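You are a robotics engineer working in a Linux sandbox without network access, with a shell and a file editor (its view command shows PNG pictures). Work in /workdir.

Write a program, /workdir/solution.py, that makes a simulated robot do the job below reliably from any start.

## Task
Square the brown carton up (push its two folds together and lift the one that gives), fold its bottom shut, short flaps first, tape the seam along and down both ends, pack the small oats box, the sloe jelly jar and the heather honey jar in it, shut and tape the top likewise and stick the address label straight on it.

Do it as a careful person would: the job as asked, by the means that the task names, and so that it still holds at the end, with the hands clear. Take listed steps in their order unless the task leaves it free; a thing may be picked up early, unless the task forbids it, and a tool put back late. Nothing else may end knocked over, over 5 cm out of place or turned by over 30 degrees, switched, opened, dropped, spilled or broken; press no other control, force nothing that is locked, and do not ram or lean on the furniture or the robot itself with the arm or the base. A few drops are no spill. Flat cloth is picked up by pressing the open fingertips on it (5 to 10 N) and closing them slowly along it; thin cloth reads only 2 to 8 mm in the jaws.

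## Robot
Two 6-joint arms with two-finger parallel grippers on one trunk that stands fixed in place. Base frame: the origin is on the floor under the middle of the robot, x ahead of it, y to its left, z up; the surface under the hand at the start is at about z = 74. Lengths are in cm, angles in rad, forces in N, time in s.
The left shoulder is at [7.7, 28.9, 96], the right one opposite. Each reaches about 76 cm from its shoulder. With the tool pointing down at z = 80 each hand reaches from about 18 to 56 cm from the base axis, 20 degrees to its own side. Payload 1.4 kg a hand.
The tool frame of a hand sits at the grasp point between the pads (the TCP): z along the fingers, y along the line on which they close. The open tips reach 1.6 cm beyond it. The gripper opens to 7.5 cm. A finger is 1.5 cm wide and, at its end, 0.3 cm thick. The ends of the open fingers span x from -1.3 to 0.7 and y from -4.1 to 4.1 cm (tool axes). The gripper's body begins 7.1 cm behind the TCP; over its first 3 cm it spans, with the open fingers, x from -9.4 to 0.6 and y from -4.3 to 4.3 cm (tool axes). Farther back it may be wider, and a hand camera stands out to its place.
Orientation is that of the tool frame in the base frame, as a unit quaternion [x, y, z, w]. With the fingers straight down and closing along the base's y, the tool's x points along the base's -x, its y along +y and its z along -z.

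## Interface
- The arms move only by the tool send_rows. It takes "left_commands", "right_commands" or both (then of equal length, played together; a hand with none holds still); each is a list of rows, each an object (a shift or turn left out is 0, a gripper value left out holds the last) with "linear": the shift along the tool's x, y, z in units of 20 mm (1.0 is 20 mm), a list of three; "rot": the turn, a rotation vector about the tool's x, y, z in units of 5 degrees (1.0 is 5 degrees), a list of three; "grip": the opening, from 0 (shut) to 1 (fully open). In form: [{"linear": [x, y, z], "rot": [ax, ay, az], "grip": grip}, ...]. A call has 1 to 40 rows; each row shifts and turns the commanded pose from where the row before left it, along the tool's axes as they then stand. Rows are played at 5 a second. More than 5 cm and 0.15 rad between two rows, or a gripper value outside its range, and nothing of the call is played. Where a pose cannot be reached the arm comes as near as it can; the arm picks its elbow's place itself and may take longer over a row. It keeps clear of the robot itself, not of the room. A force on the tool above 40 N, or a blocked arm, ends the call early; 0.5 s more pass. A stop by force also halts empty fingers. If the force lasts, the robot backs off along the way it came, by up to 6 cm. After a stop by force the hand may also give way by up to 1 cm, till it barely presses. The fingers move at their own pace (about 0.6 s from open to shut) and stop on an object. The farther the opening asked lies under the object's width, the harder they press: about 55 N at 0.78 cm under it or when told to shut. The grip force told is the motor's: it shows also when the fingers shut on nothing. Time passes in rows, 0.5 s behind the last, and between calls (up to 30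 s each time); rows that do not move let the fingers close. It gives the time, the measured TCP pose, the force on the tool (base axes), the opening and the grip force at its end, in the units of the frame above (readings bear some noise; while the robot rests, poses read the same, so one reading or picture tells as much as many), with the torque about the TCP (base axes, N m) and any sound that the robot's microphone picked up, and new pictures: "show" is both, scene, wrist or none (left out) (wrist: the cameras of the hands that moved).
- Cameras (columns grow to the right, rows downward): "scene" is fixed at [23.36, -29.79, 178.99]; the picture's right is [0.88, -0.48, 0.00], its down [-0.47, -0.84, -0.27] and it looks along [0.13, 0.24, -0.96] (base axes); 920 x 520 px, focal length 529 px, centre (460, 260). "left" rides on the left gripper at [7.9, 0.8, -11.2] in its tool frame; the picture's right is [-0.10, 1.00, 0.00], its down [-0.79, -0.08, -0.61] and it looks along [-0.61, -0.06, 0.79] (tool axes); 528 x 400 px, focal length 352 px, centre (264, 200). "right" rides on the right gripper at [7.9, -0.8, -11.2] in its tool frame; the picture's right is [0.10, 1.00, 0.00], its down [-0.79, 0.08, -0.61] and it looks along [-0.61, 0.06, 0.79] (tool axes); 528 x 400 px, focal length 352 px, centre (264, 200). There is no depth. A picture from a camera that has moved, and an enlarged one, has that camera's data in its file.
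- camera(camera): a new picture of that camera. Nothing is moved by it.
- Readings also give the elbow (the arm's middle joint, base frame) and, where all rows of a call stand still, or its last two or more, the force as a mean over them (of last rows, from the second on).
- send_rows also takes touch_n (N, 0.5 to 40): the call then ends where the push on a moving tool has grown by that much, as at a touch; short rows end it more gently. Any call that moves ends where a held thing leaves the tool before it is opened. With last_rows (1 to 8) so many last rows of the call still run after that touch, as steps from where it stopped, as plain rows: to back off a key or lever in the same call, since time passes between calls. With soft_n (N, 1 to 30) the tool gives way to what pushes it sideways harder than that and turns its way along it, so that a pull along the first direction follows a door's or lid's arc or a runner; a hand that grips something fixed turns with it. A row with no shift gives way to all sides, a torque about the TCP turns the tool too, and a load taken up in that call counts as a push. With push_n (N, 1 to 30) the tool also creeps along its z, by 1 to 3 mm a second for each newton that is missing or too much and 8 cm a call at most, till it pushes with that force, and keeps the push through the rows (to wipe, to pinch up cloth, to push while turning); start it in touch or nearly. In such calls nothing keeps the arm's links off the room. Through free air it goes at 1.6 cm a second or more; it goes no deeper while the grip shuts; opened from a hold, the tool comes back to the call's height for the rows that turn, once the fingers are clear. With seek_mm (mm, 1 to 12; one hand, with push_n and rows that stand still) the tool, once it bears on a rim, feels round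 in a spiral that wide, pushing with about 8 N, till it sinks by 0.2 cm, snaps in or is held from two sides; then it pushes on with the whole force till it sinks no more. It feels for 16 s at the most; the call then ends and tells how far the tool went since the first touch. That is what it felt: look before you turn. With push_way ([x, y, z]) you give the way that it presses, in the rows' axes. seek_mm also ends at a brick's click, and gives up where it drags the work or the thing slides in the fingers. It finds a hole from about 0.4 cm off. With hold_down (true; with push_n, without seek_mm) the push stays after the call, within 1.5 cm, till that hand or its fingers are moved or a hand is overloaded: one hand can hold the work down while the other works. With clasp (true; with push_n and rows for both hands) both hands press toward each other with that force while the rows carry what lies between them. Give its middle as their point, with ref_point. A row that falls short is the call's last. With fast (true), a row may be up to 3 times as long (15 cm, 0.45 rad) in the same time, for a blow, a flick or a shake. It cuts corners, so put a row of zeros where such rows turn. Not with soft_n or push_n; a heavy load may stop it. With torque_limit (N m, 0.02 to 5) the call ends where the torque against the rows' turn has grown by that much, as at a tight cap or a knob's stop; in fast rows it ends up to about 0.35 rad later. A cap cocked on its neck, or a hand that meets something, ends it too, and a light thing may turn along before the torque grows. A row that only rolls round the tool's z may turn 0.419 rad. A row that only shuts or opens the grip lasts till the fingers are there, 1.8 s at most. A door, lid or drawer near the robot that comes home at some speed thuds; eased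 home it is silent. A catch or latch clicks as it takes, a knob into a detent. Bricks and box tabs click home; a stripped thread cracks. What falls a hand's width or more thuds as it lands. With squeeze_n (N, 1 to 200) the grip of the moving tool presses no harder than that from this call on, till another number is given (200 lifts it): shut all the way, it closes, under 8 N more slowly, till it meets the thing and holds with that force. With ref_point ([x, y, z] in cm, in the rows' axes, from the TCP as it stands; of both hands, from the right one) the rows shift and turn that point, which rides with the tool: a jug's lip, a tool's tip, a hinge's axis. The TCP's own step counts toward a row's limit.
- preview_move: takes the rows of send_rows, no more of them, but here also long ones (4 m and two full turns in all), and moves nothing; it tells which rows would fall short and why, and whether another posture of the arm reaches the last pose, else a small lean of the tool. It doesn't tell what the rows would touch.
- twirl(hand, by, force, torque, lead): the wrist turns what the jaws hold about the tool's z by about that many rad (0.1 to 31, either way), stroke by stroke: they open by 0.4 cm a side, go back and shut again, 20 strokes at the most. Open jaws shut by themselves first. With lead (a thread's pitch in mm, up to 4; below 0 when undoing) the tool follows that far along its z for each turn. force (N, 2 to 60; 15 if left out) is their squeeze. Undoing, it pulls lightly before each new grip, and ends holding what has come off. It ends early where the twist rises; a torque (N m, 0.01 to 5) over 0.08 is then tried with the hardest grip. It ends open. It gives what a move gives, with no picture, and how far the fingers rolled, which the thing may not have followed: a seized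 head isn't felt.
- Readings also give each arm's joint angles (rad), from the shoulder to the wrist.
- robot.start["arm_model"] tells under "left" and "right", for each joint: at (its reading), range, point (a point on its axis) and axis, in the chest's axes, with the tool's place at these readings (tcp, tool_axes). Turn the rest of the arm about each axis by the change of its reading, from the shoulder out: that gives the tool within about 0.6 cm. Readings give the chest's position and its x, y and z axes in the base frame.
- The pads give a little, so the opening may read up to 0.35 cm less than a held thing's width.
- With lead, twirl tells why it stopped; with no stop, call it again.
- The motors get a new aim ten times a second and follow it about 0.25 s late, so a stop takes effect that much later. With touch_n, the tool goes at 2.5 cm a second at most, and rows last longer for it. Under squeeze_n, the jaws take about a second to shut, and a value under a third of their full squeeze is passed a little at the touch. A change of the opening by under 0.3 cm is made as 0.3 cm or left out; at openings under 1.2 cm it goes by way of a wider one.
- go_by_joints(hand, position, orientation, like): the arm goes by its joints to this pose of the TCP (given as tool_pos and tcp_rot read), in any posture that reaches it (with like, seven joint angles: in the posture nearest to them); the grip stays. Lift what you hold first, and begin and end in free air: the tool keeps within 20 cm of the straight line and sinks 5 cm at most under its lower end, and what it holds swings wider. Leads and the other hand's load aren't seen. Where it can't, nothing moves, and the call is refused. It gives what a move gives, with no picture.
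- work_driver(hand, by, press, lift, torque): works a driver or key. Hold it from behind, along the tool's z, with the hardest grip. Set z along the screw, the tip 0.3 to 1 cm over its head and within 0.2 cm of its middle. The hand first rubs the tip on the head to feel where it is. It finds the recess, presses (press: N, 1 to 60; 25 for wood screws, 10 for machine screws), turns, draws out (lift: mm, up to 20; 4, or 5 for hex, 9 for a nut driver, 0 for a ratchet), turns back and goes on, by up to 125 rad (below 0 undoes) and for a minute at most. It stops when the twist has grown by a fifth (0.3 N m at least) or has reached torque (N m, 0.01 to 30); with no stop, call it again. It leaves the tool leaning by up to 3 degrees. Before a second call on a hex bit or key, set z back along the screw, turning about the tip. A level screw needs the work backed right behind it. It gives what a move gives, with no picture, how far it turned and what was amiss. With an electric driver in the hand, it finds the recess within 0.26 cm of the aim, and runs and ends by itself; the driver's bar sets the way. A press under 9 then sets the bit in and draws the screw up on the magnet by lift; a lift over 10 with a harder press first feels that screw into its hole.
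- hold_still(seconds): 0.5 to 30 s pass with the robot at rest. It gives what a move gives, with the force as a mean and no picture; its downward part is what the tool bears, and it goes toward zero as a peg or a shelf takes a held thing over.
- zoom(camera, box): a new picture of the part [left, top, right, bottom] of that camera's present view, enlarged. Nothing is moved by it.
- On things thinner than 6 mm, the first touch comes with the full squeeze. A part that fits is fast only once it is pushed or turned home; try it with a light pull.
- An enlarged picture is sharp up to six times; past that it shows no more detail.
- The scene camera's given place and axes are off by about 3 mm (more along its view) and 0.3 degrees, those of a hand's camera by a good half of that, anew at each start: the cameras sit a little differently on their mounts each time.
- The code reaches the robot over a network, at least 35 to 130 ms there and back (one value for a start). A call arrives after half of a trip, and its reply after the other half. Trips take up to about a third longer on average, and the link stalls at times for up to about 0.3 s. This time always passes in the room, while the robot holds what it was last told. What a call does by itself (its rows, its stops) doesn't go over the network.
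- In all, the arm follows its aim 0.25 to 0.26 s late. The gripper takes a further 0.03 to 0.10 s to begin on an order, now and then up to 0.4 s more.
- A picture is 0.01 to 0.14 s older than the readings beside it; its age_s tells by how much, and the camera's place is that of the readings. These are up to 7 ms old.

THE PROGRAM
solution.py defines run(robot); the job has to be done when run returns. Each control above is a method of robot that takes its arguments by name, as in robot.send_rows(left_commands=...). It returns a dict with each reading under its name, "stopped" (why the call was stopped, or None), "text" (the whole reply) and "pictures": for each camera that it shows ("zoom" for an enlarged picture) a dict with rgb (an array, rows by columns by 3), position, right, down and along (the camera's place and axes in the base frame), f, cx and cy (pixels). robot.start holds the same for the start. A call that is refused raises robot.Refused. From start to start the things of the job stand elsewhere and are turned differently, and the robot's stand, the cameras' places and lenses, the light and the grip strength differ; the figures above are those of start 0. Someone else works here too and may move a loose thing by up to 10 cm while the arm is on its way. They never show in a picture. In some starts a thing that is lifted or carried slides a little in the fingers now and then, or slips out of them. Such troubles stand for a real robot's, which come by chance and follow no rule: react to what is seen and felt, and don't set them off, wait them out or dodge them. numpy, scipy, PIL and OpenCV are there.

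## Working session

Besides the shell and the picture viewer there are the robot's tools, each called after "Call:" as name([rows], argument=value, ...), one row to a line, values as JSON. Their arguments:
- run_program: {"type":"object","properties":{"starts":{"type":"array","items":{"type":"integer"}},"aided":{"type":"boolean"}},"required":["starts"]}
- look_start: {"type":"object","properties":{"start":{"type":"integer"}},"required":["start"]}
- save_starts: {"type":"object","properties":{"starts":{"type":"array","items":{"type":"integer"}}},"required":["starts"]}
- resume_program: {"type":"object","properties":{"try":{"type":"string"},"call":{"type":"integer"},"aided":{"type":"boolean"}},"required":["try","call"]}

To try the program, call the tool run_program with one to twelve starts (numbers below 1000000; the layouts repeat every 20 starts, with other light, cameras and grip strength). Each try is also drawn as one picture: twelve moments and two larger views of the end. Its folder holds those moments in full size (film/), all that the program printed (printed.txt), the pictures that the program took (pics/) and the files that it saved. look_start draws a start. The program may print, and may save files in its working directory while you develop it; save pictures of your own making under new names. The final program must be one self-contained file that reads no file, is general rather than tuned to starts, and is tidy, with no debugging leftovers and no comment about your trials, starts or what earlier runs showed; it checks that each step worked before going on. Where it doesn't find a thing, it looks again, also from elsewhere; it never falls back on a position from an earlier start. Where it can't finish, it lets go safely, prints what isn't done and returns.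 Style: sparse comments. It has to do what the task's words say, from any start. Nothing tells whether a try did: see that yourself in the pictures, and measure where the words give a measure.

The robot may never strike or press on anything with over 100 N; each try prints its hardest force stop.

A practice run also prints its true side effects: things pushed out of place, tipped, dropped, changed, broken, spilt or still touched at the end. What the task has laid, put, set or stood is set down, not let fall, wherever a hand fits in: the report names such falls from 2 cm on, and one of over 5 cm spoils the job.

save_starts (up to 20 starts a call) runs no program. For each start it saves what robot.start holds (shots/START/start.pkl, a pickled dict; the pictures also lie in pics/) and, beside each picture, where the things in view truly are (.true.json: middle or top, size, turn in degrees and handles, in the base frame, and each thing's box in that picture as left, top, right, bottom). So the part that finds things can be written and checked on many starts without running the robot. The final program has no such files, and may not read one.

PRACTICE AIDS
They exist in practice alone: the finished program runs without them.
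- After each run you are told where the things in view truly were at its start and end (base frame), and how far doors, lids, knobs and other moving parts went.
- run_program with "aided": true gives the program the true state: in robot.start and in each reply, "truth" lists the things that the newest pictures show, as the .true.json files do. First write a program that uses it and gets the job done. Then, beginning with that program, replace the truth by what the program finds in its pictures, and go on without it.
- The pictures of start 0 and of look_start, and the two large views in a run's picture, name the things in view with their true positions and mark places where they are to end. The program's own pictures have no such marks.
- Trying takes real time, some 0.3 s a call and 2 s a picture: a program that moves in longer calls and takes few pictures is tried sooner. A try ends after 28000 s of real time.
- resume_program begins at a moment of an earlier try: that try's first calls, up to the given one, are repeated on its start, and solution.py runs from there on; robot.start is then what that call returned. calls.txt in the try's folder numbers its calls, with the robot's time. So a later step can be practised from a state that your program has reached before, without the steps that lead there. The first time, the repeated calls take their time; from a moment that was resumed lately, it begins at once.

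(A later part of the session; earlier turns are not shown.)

View /workdir/pics/m0.png

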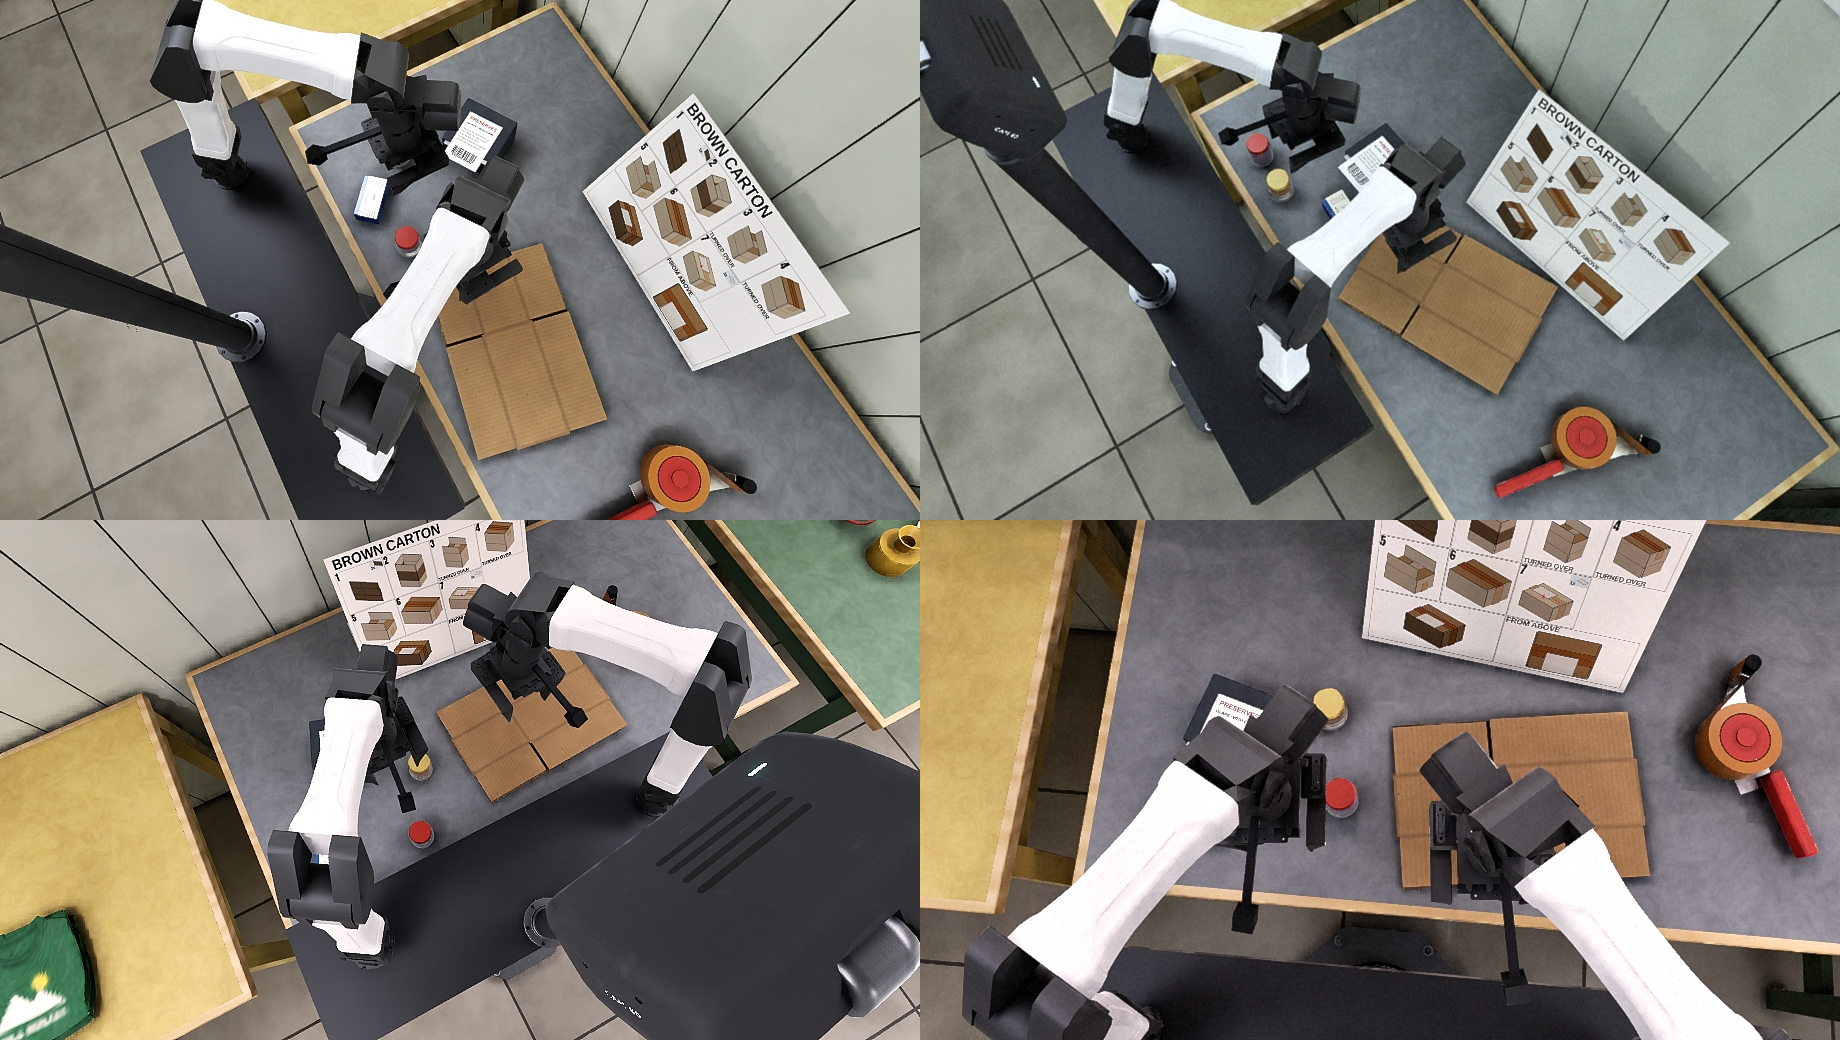

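View /workdir/pics/m4.png

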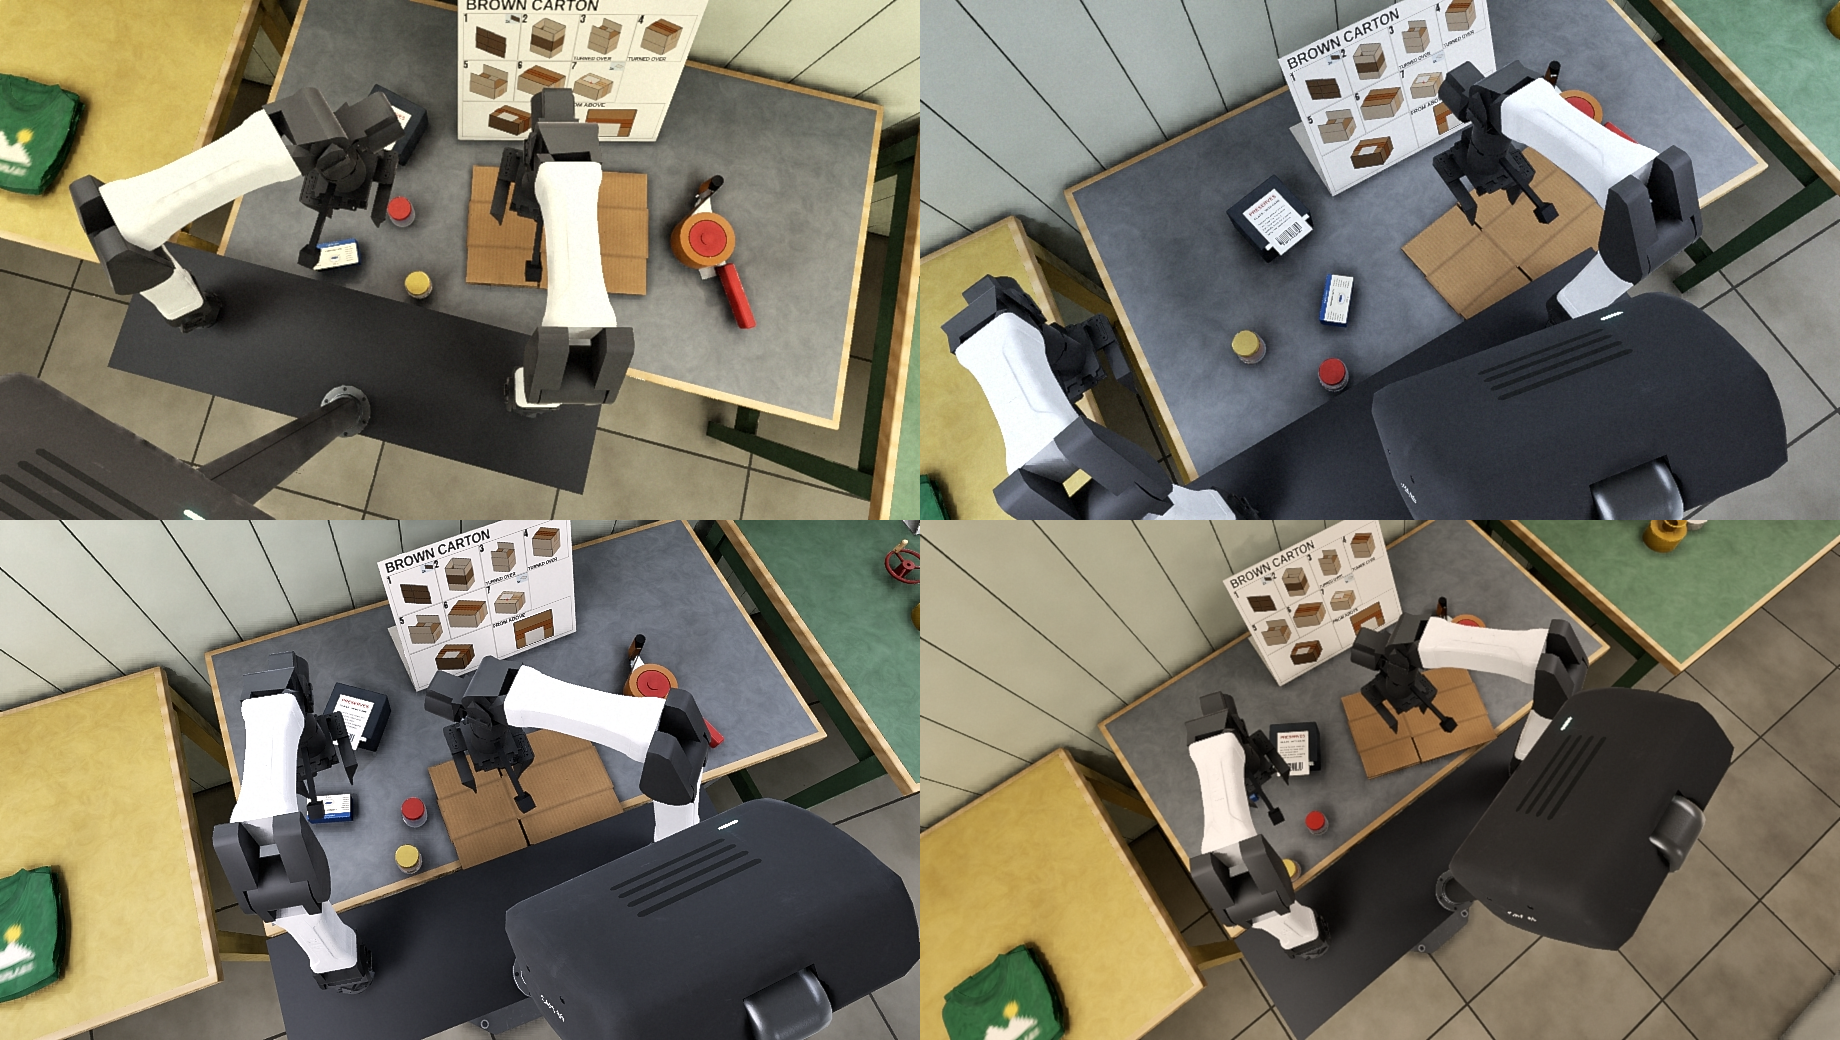

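View /workdir/pics/m8.png

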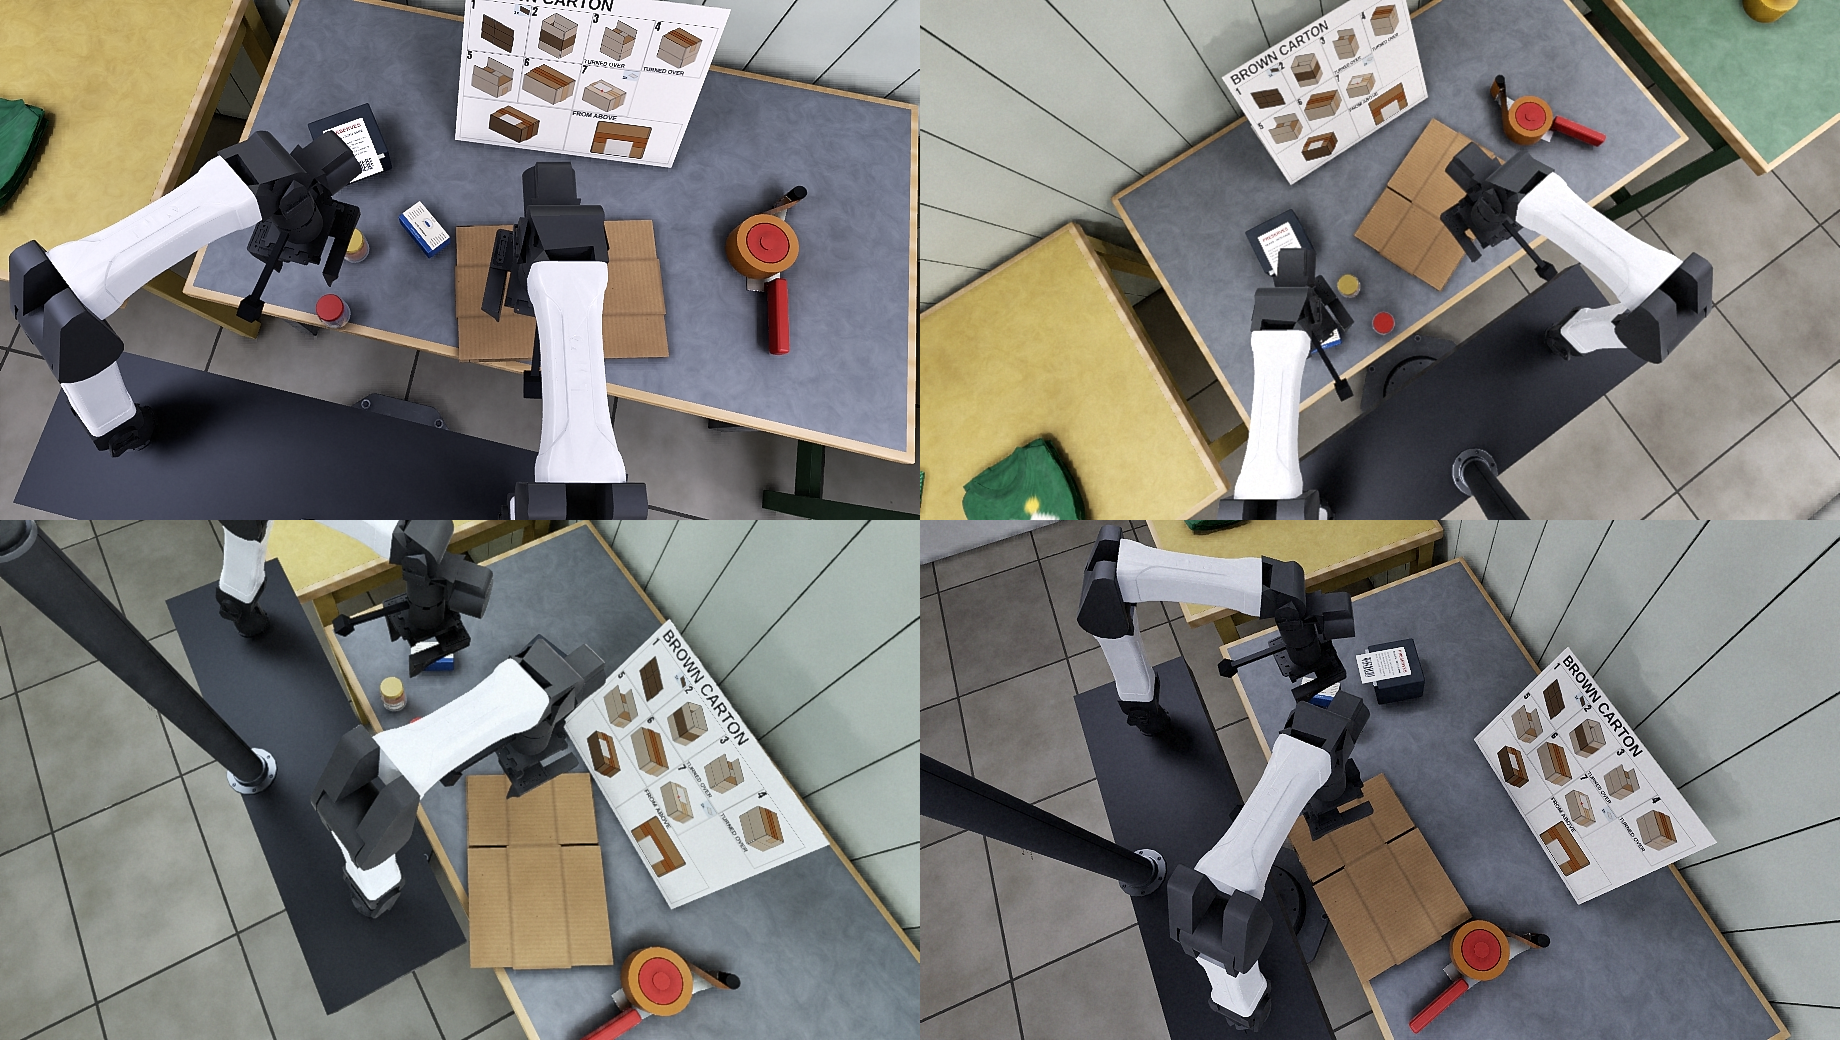

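View /workdir/pics/m12.png

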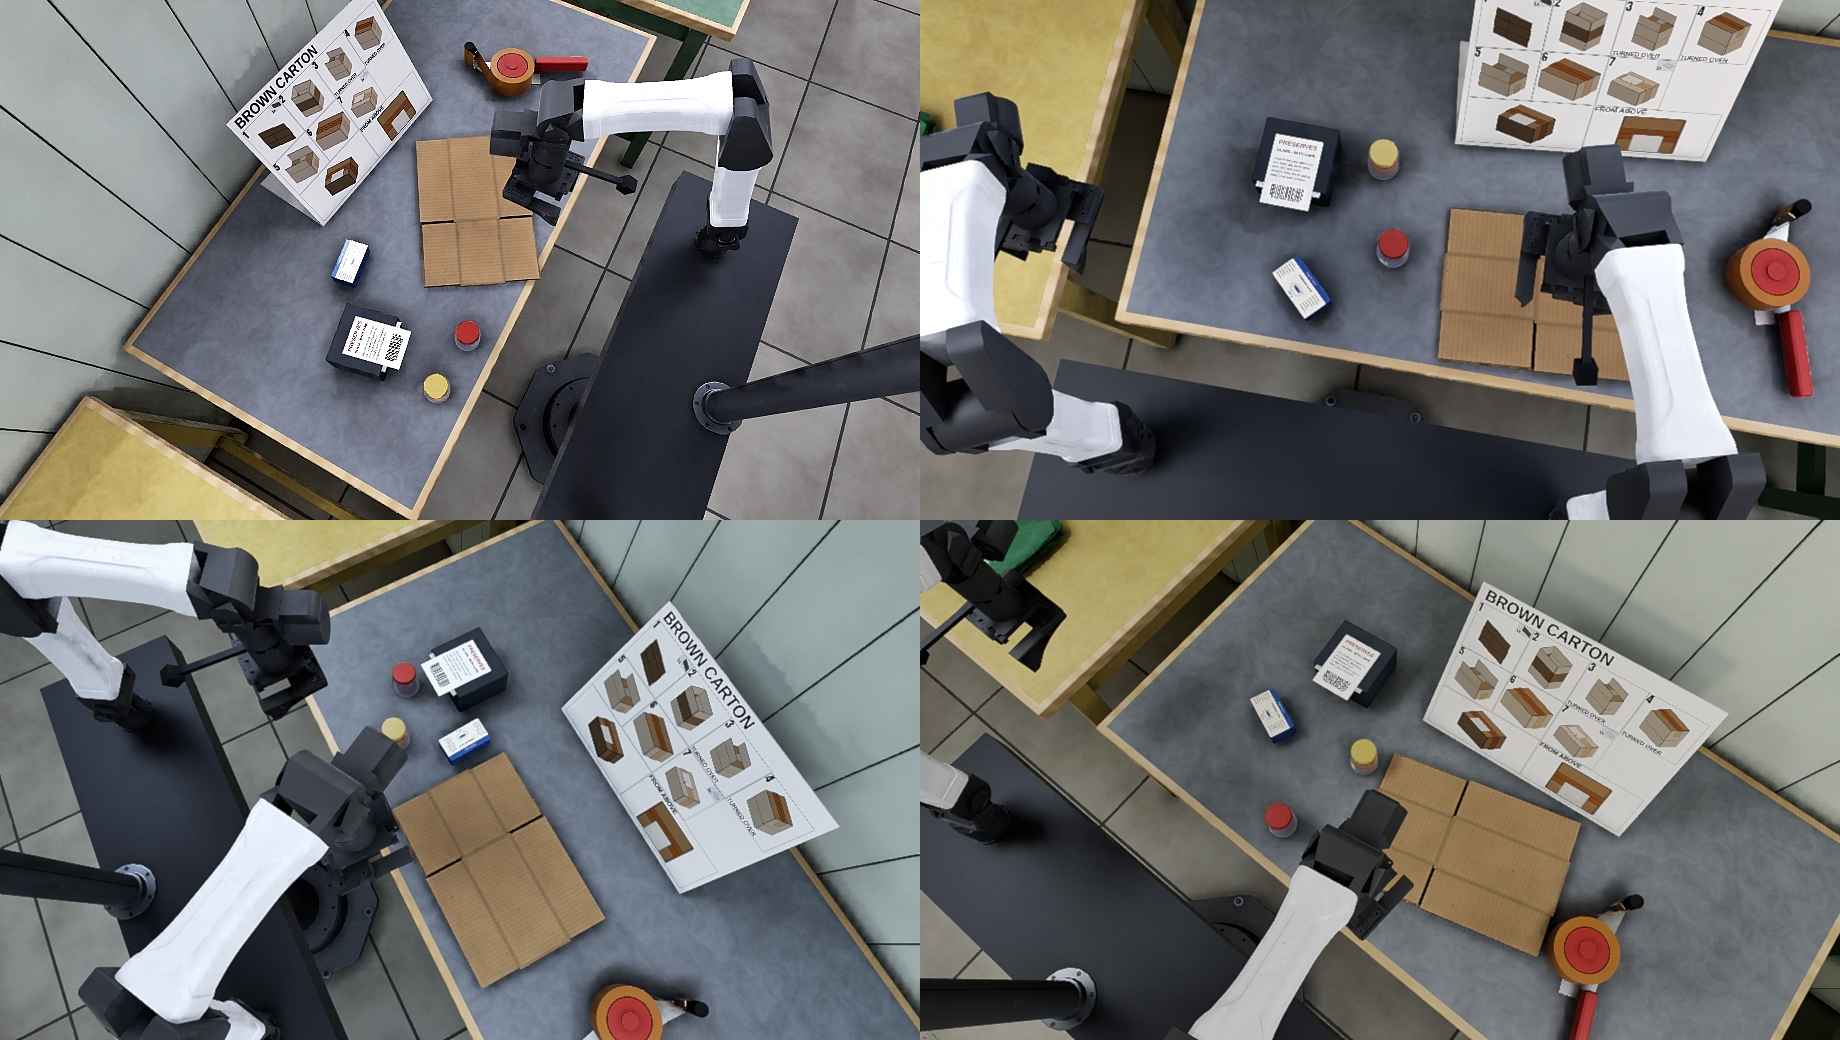

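View /workdir/pics/m16.png

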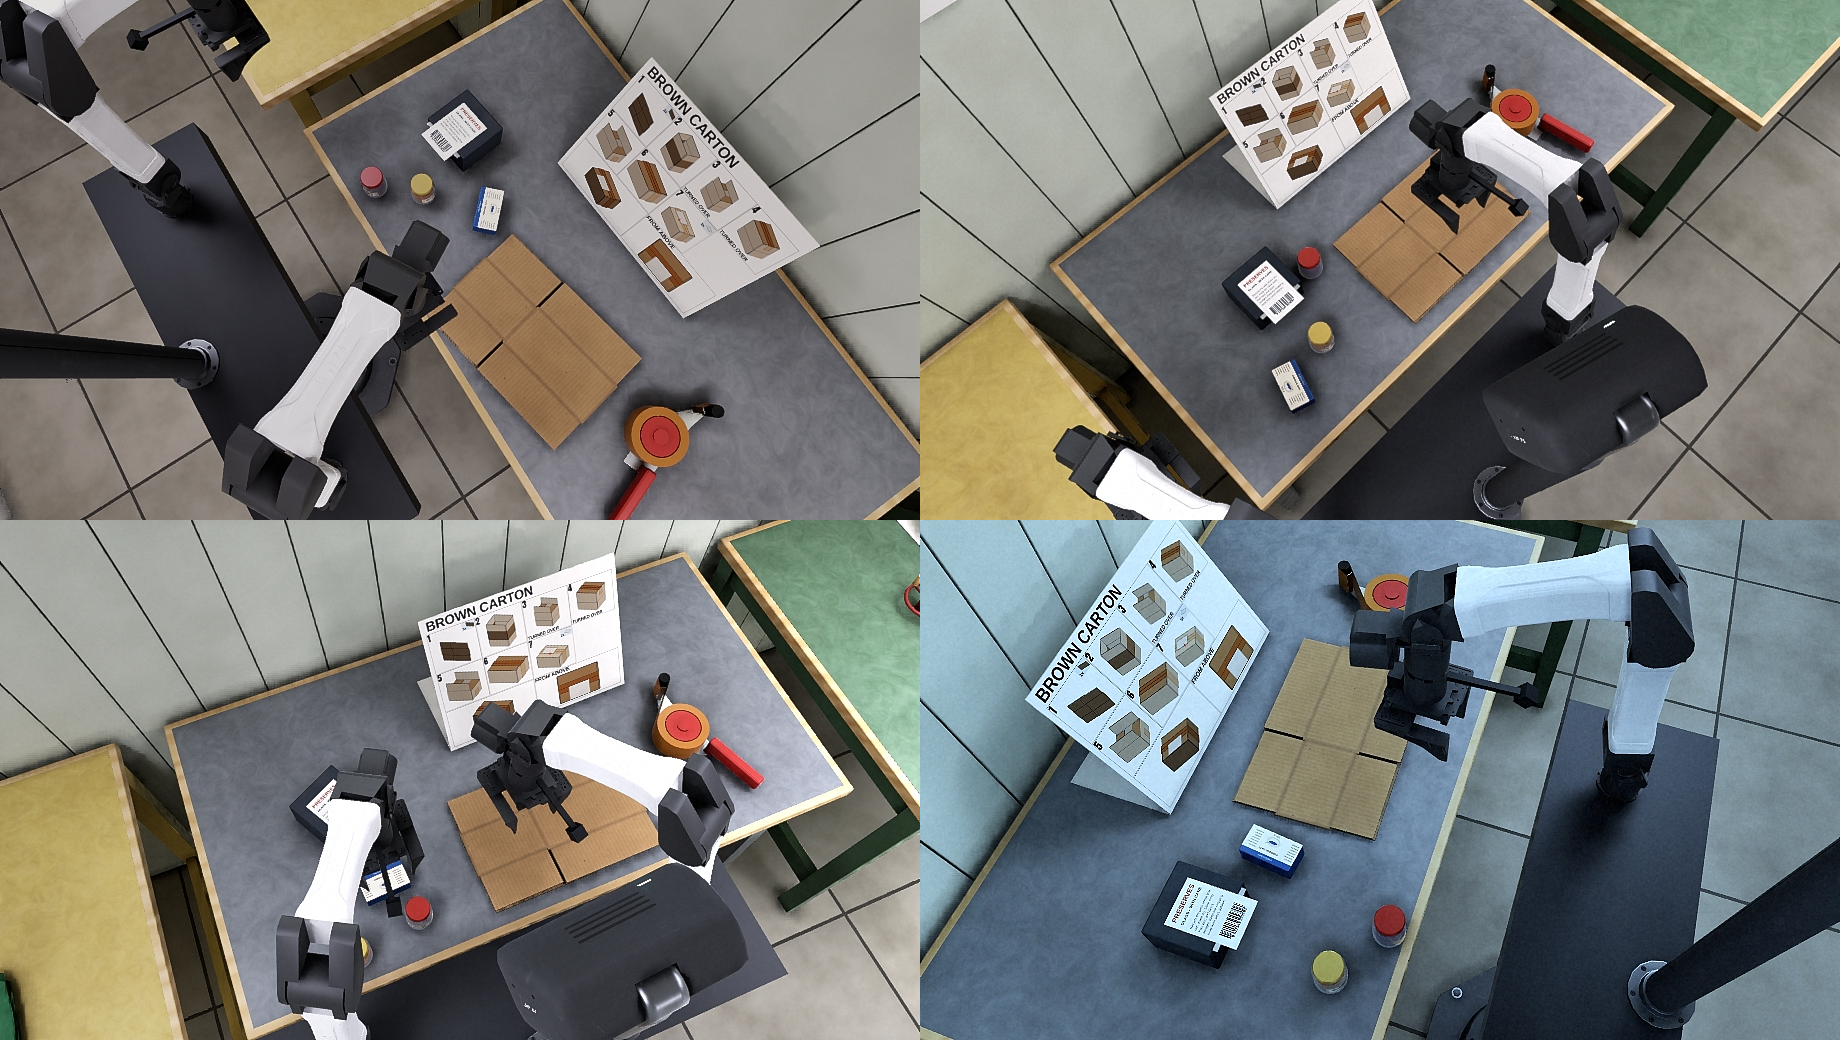

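```bash
cd /workdir; cat > solution.py <<'EOF'
import numpy as np, json
def run(robot):
    print(json.dumps(robot.start.get("truth")))
    print([m for m in dir(robot) if not m.startswith('_')])
    robot.zoom(camera="scene", box=[410,0,740,180])
    robot.zoom(camera="scene", box=[450,0,600,110])
    robot.zoom(camera="scene", box=[570,0,740,110])
    robot.zoom(camera="scene", box=[450,60,700,175])
    robot.zoom(camera="scene", box=[680,170,860,370])
    r=robot.zoom(camera="scene", box=[720,170,830,260])
    print({k:v for k,v in r.items() if k!='pictures'})
    print({k:(v if k!='rgb' else v.shape) for k,v in r['pictures']['zoom'].items()})
EOF
```

```text
(no output)
```

Call:
run_program(starts=[8], aided=true)

```text
start 8: the program ran to its end; ended at 1 s after 6 calls; force stops 0; side effects: none; picture: runs/002_start8/film.png
truly, at the start (base frame, cm): brown carton middle [42.9, -22.2, 74.2], turned -76.0 degrees; small oats box middle [49.9, -3.3, 75.8], turned 52.0 degrees; brown carton inside top [38.6, -23.3, 81.8], turned -76.0 degrees; sloe jelly jar middle [31.3, 8.4, 77.1], turned -130.0 degrees; heather honey jar middle [43.7, 8.4, 77.1], turned -165.0 degrees; address label middle [59.7, 12.2, 81.5], turned -55.0 degrees; brown carton left bottom flap middle [33.8, -20.9, 74.8], turned to 0.0 degrees (shut 90.0, open 0.0); brown carton front bottom flap middle [34.3, -24.4, 74.2], turned to 0.0 degrees (shut 90.0, open 0.0); brown carton left wall middle [42.0, -18.8, 74.8], turned to 2.0 degrees (shut 90.0, open 0.0); brown carton back bottom flap middle [38.0, -38.9, 75.1], turned to 0.0 degrees (shut 90.0, open 0.0); brown carton back wall middle [46.6, -36.7, 75.1], turned to 178.0 degrees (shut 90.0, open 0.0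); brown carton left top flap middle [50.2, -16.7, 74.8], turned to 0.0 degrees (shut 90.0, open 0.0); brown carton front top flap middle [51.5, -20.0, 74.2], turned to 0.0 degrees (shut 90.0, open 0.0); label feeder middle [61.9, 13.7, 77.7], turned -55.0 degrees; brown carton back top flap middle [55.2, -34.5, 75.1], turned to 0.0 degrees (shut 90.0, open 0.0)
truly, at the end (base frame, cm): brown carton middle [42.9, -22.2, 74.2], turned -76.0 degrees; small oats box middle [49.9, -3.3, 75.8], turned 52.0 degrees; brown carton inside top [38.6, -23.3, 81.8], turned -76.0 degrees; sloe jelly jar middle [31.3, 8.4, 77.1], turned -130.0 degrees; heather honey jar middle [43.7, 8.4, 77.1], turned -165.0 degrees; address label middle [59.7, 12.2, 81.5], turned -55.0 degrees; brown carton left bottom flap middle [33.8, -20.9, 74.8], turned to 0.0 degrees (shut 90.0, open 0.0); brown carton front bottom flap middle [34.3, -24.4, 74.2], turned to 0.0 degrees (shut 90.0, open 0.0); brown carton left wall middle [42.0, -18.8, 74.8], turned to 2.0 degrees (shut 90.0, open 0.0); brown carton back bottom flap middle [38.0, -38.9, 75.1], turned to 0.0 degrees (shut 90.0, open 0.0); brown carton back wall middle [46.6, -36.7, 75.1], turned to 178.0 degrees (shut 90.0, open 0.0); brown carton left top flap middle [50.2, -16.7, 74.8], turned to 0.0 degrees (shut 90.0, open 0.0); brown carton front top flap middle [51.5, -20.0, 74.2], turned to 0.0 degrees (shut 90.0, open 0.0); label feeder middle [61.9, 13.7, 77.7], turned -55.0 degrees; brown carton back top flap middle [55.2, -34.5, 75.1], turned to 0.0 degrees (shut 90.0, open 0.0)
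truly, parts that move: brown carton left bottom flap turns from 90 (shut) to 0 (open) degrees: 0 at the start, 0 to 0 on the way, 0 at the end; brown carton front bottom flap turns from 90 (shut) to 0 (open) degrees: 0 at the start, 0 to 0 on the way, 0 at the end; brown carton left wall turns from 90 (shut) to 0 (open) degrees: 2 at the start, 2 to 2 on the way, 2 at the end; brown carton back bottom flap turns from 90 (shut) to 0 (open) degrees: 0 at the start, 0 to 0 on the way, 0 at the end; brown carton back wall turns from 90 (shut) to 0 (open) degrees: 178 at the start, 178 to 178 on the way, 178 at the end; brown carton left top flap turns from 90 (shut) to 0 (open) degrees: 0 at the start, 0 to 0 on the way, 0 at the end; brown carton front top flap turns from 90 (shut) to 0 (open) degrees: 0 at the start, 0 to 0 on the way, 0 at the end; brown carton back top flap turns from 90 (shut) to 0 (open) degrees: 0 at the start, 0 to 0 on the way, 0 at the end
'name': 'sloe jelly jar', 'centre': [31.3, 8.4, 77.1], 'size': [5.2, 5.2, 6.2], 'yaw': -130.0, 'tilt': 0, 'foot_top_z': [74.0, 80.2]}, {'name': 'heather honey jar', 'centre': [43.7, 8.4, 77.1], 'size': [5.2, 5.2, 6.2], 'yaw': -165.0, 'tilt': 0, 'foot_top_z': [74.0, 80.2]}, {'name': 'address label', 'centre': [59.7, 12.2, 81.5], 'size': [7.6, 11.4, 0.0], 'yaw': -55.0, 'tilt': 0, 'foot_top_z': [81.4, 81.6]}, {'name': 'brown carton left bottom flap', 'centre': [33.8, -20.9, 74.8], 'handles': [[31.5, -24.0, 74.9]], 'moves': 'turns', 'axis': [0.25, -0.97, 0.03], 'pivot': [37.5, -20.0, 74.8], 'now': 0.0, 'shut_open': [90.0, 0.0]}, {'name': 'brown carton front bottom flap', 'centre': [34.3, -24.4, 74.2], 'handles': [[30.5, -21.7, 74.2]], 'moves': 'turns', 'axis': [-0.25, 0.97, 0.0], 'pivot': [38.0, -23.5, 74.2], 'now':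 0.0, 'shut_open': [90.0, 0.0]}, {'name': 'brown carton left wall', 'centre': [42.0, -18.8, 74.8], 'moves': 'turns', 'axis': [-0.97, -0.25, 0.0], 'pivot': [43.9, -26.1, 74.9], 'now': 2.0, 'shut_open': [90.0, 0.0]}, {'name': 'brown carton back bottom flap', 'centre': [38.0, -38.9, 75.1], 'handles': [[36.0, -43.1, 75.1]], 'moves': 'turns', 'axis': [0.25, -0.97, 0.0], 'pivot': [41.7, -38.0, 75.1], 'now': 0.0, 'shut_open': [90.0, 0.0]}, {'name': 'brown carton back wall', 'centre': [46.6, -36.7, 75.1], 'moves': 'turns', 'axis': [-0.97, -0.25, 0.0], 'pivot': [49.4, -47.4, 74.9], 'now': 178.0, 'shut_open': [90.0, 0.0]}, {'name': 'brown carton left top flap', 'centre': [50.2, -16.7, 74.8], 'handles': [[53.1, -15.9, 74.8]], 'moves': 'turns', 'axis': [-0.25, 0.97, -0.03], 'pivot': [46.5, -17.6, 74.8], 'now': 0.0, 'shut_open': [90.0, 0.0]}, {'name': 'brown carton front top flap', 'centre': [51.5, -20.0, 74.2], 'handles': [[54.4, -19.2, 74.2]], 'moves': 'turns', 'axis': [0.25, -0.97, 0.0], 'pivot': [47.8, -20.9, 74.2], 'now': 0.0, 'shut_open': [90.0, 0.0]}, {'name': 'label feeder', 'centre': [61.9, 13.7, 77.7], 'size': [12.0, 11.8, 7.5], 'yaw': -55.0, 'tilt': 0, 'foot_top_z': [74.0, 81.5]}, {'name': 'brown carton back top flap', 'centre': [55.2, -34.5, 75.1], 'handles': [[58.1, -33.8, 75.1]], 'moves': 'turns', 'axis': [-0.25, 0.97, 0.0], 'pivot': [51.5, -35.5, 75.1], 'now': 0.0, 'shut_open': [90.0, 0.0]}]}
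{'position': array([ 15.24, -18.12, 178.73]), 'right': array([ 0.2236, -0.9747,  0.    ]), 'down': array([-0.9338, -0.2142, -0.2867]), 'along': array([ 0.2795,  0.0641, -0.958 ]), 'f': 3437.3, 'cx': -1360.0, 'cy': 520.0, 'age_s': 0.115, 'rgb': (520, 920, 3)}
```

```bash
cd /workdir; ls -R runs/002_start8; cat runs/002_start8/calls.txt; grep -v '^\[{' runs/002_start8/printed.txt | cut -c1-1500; python3 -c "
from PIL import Image
import glob
fs=sorted(glob.glob('/workdir/runs/002_start8/pics/*zoom*.png'))
print(fs)
im=Image.new('RGB',(1840,1560))
for i,f in enumerate(fs):
    im.paste(Image.open(f),((i%2)*920,(i//2)*520))
im.save('/workdir/pics/z.png')
"
```

```text
runs/002_start8:
calls.txt
film
film.png
pics
printed.txt
solution.py

runs/002_start8/film:
00_0s.png
01_0s.png
02_0s.png
03_0s.png
04_0s.png
05_0s.png
06_1s.png
07_1s.png
08_1s.png
09_1s.png
10_1s.png
11_1s.png

runs/002_start8/pics:
000_left.json
000_left.png
000_right.json
000_right.png
000_scene.json
000_scene.png
001_zoom.json
001_zoom.png
002_zoom.json
002_zoom.png
003_zoom.json
003_zoom.png
004_zoom.json
004_zoom.png
005_zoom.json
005_zoom.png
006_zoom.json
006_zoom.png
1 0.1 s zoom
2 0.2 s zoom
3 0.3 s zoom
4 0.4 s zoom
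5 0.6 s zoom
6 0.7 s zoom
['Refused', 'start']
{'stopped': None, 'text': '5.78 times; it has an f, cx and cy of its own', '5.78 times; it has an f, cx and cy of its own': '', 'truth': [{'name': 'brown carton', 'centre': [42.9, -22.2, 74.2], 'size': [22.0, 10.1, 0.4], 'yaw': -76.0, 'tilt': 0, 'foot_top_z': [74.0, 74.3]}, {'name': 'small oats box', 'centre': [49.9, -3.3, 75.8], 'size': [9.0, 5.0, 3.6], 'yaw': 52.0, 'tilt': 0, 'foot_top_z': [74.0, 77.6]}, {'name': 'brown carton inside', 'top': [38.6, -23.3, 81.8], 'size': [20.8, 13.8], 'yaw': -76.0}, {'name': 'sloe jelly jar', 'centre': [31.3, 8.4, 77.1], 'size': [5.2, 5.2, 6.2], 'yaw': -130.0, 'tilt': 0, 'foot_top_z': [74.0, 80.2]}, {'name': 'heather honey jar', 'centre': [43.7, 8.4, 77.1], 'size': [5.2, 5.2, 6.2], 'yaw': -165.0, 'tilt': 0, 'foot_top_z': [74.0, 80.2]}, {'name': 'address label', 'centre': [59.7, 12.2, 81.5], 'size': [7.6, 11.4, 0.0], 'yaw': -55.0, 'tilt': 0, 'foot_top_z': [81.4, 81.6]}, {'name': 'brown carton left bottom flap', 'centre': [33.8, -20.9, 74.8], 'handles': [[31.5, -24.0, 74.9]], 'moves': 'turns', 'axis': [0.25, -0.97, 0.03], 'pivot': [37.5, -20.0, 74.8], 'now': 0.0, 'shut_open': [90.0, 0.0]}, {'name': 'brown carton front bottom flap', 'centre': [34.3, -24.4, 74.2], 'handles': [[30.5, -21.7, 74.2]], 'moves': 'turns', 'axis': [-0.25, 0.97, 0.0], 'pivot': [38.0, -23.5, 74.2], 'now': 0.0, 'shut_open': [90.0, 0.0]}, {'name': 'brown carton left wall', 'centre': [42.0, -18.8, 74.8], 'moves': 'turns', 'axis': [-0.97, -0.25, 0.0], 'pivot': [43.9, -26.1, 
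{'position': array([ 15.24, -18.12, 178.73]), 'right': array([ 0.2236, -0.9747,  0.    ]), 'down': array([-0.9338, -0.2142, -0.2867]), 'along': array([ 0.2795,  0.0641, -0.958 ]), 'f': 3437.3, 'cx': -1360.0, 'cy': 520.0, 'age_s': 0.115, 'rgb': (520, 920, 3)}
['/workdir/runs/002_start8/pics/001_zoom.png', '/workdir/runs/002_start8/pics/002_zoom.png', '/workdir/runs/002_start8/pics/003_zoom.png', '/workdir/runs/002_start8/pics/004_zoom.png', '/workdir/runs/002_start8/pics/005_zoom.png', '/workdir/runs/002_start8/pics/006_zoom.png']
```

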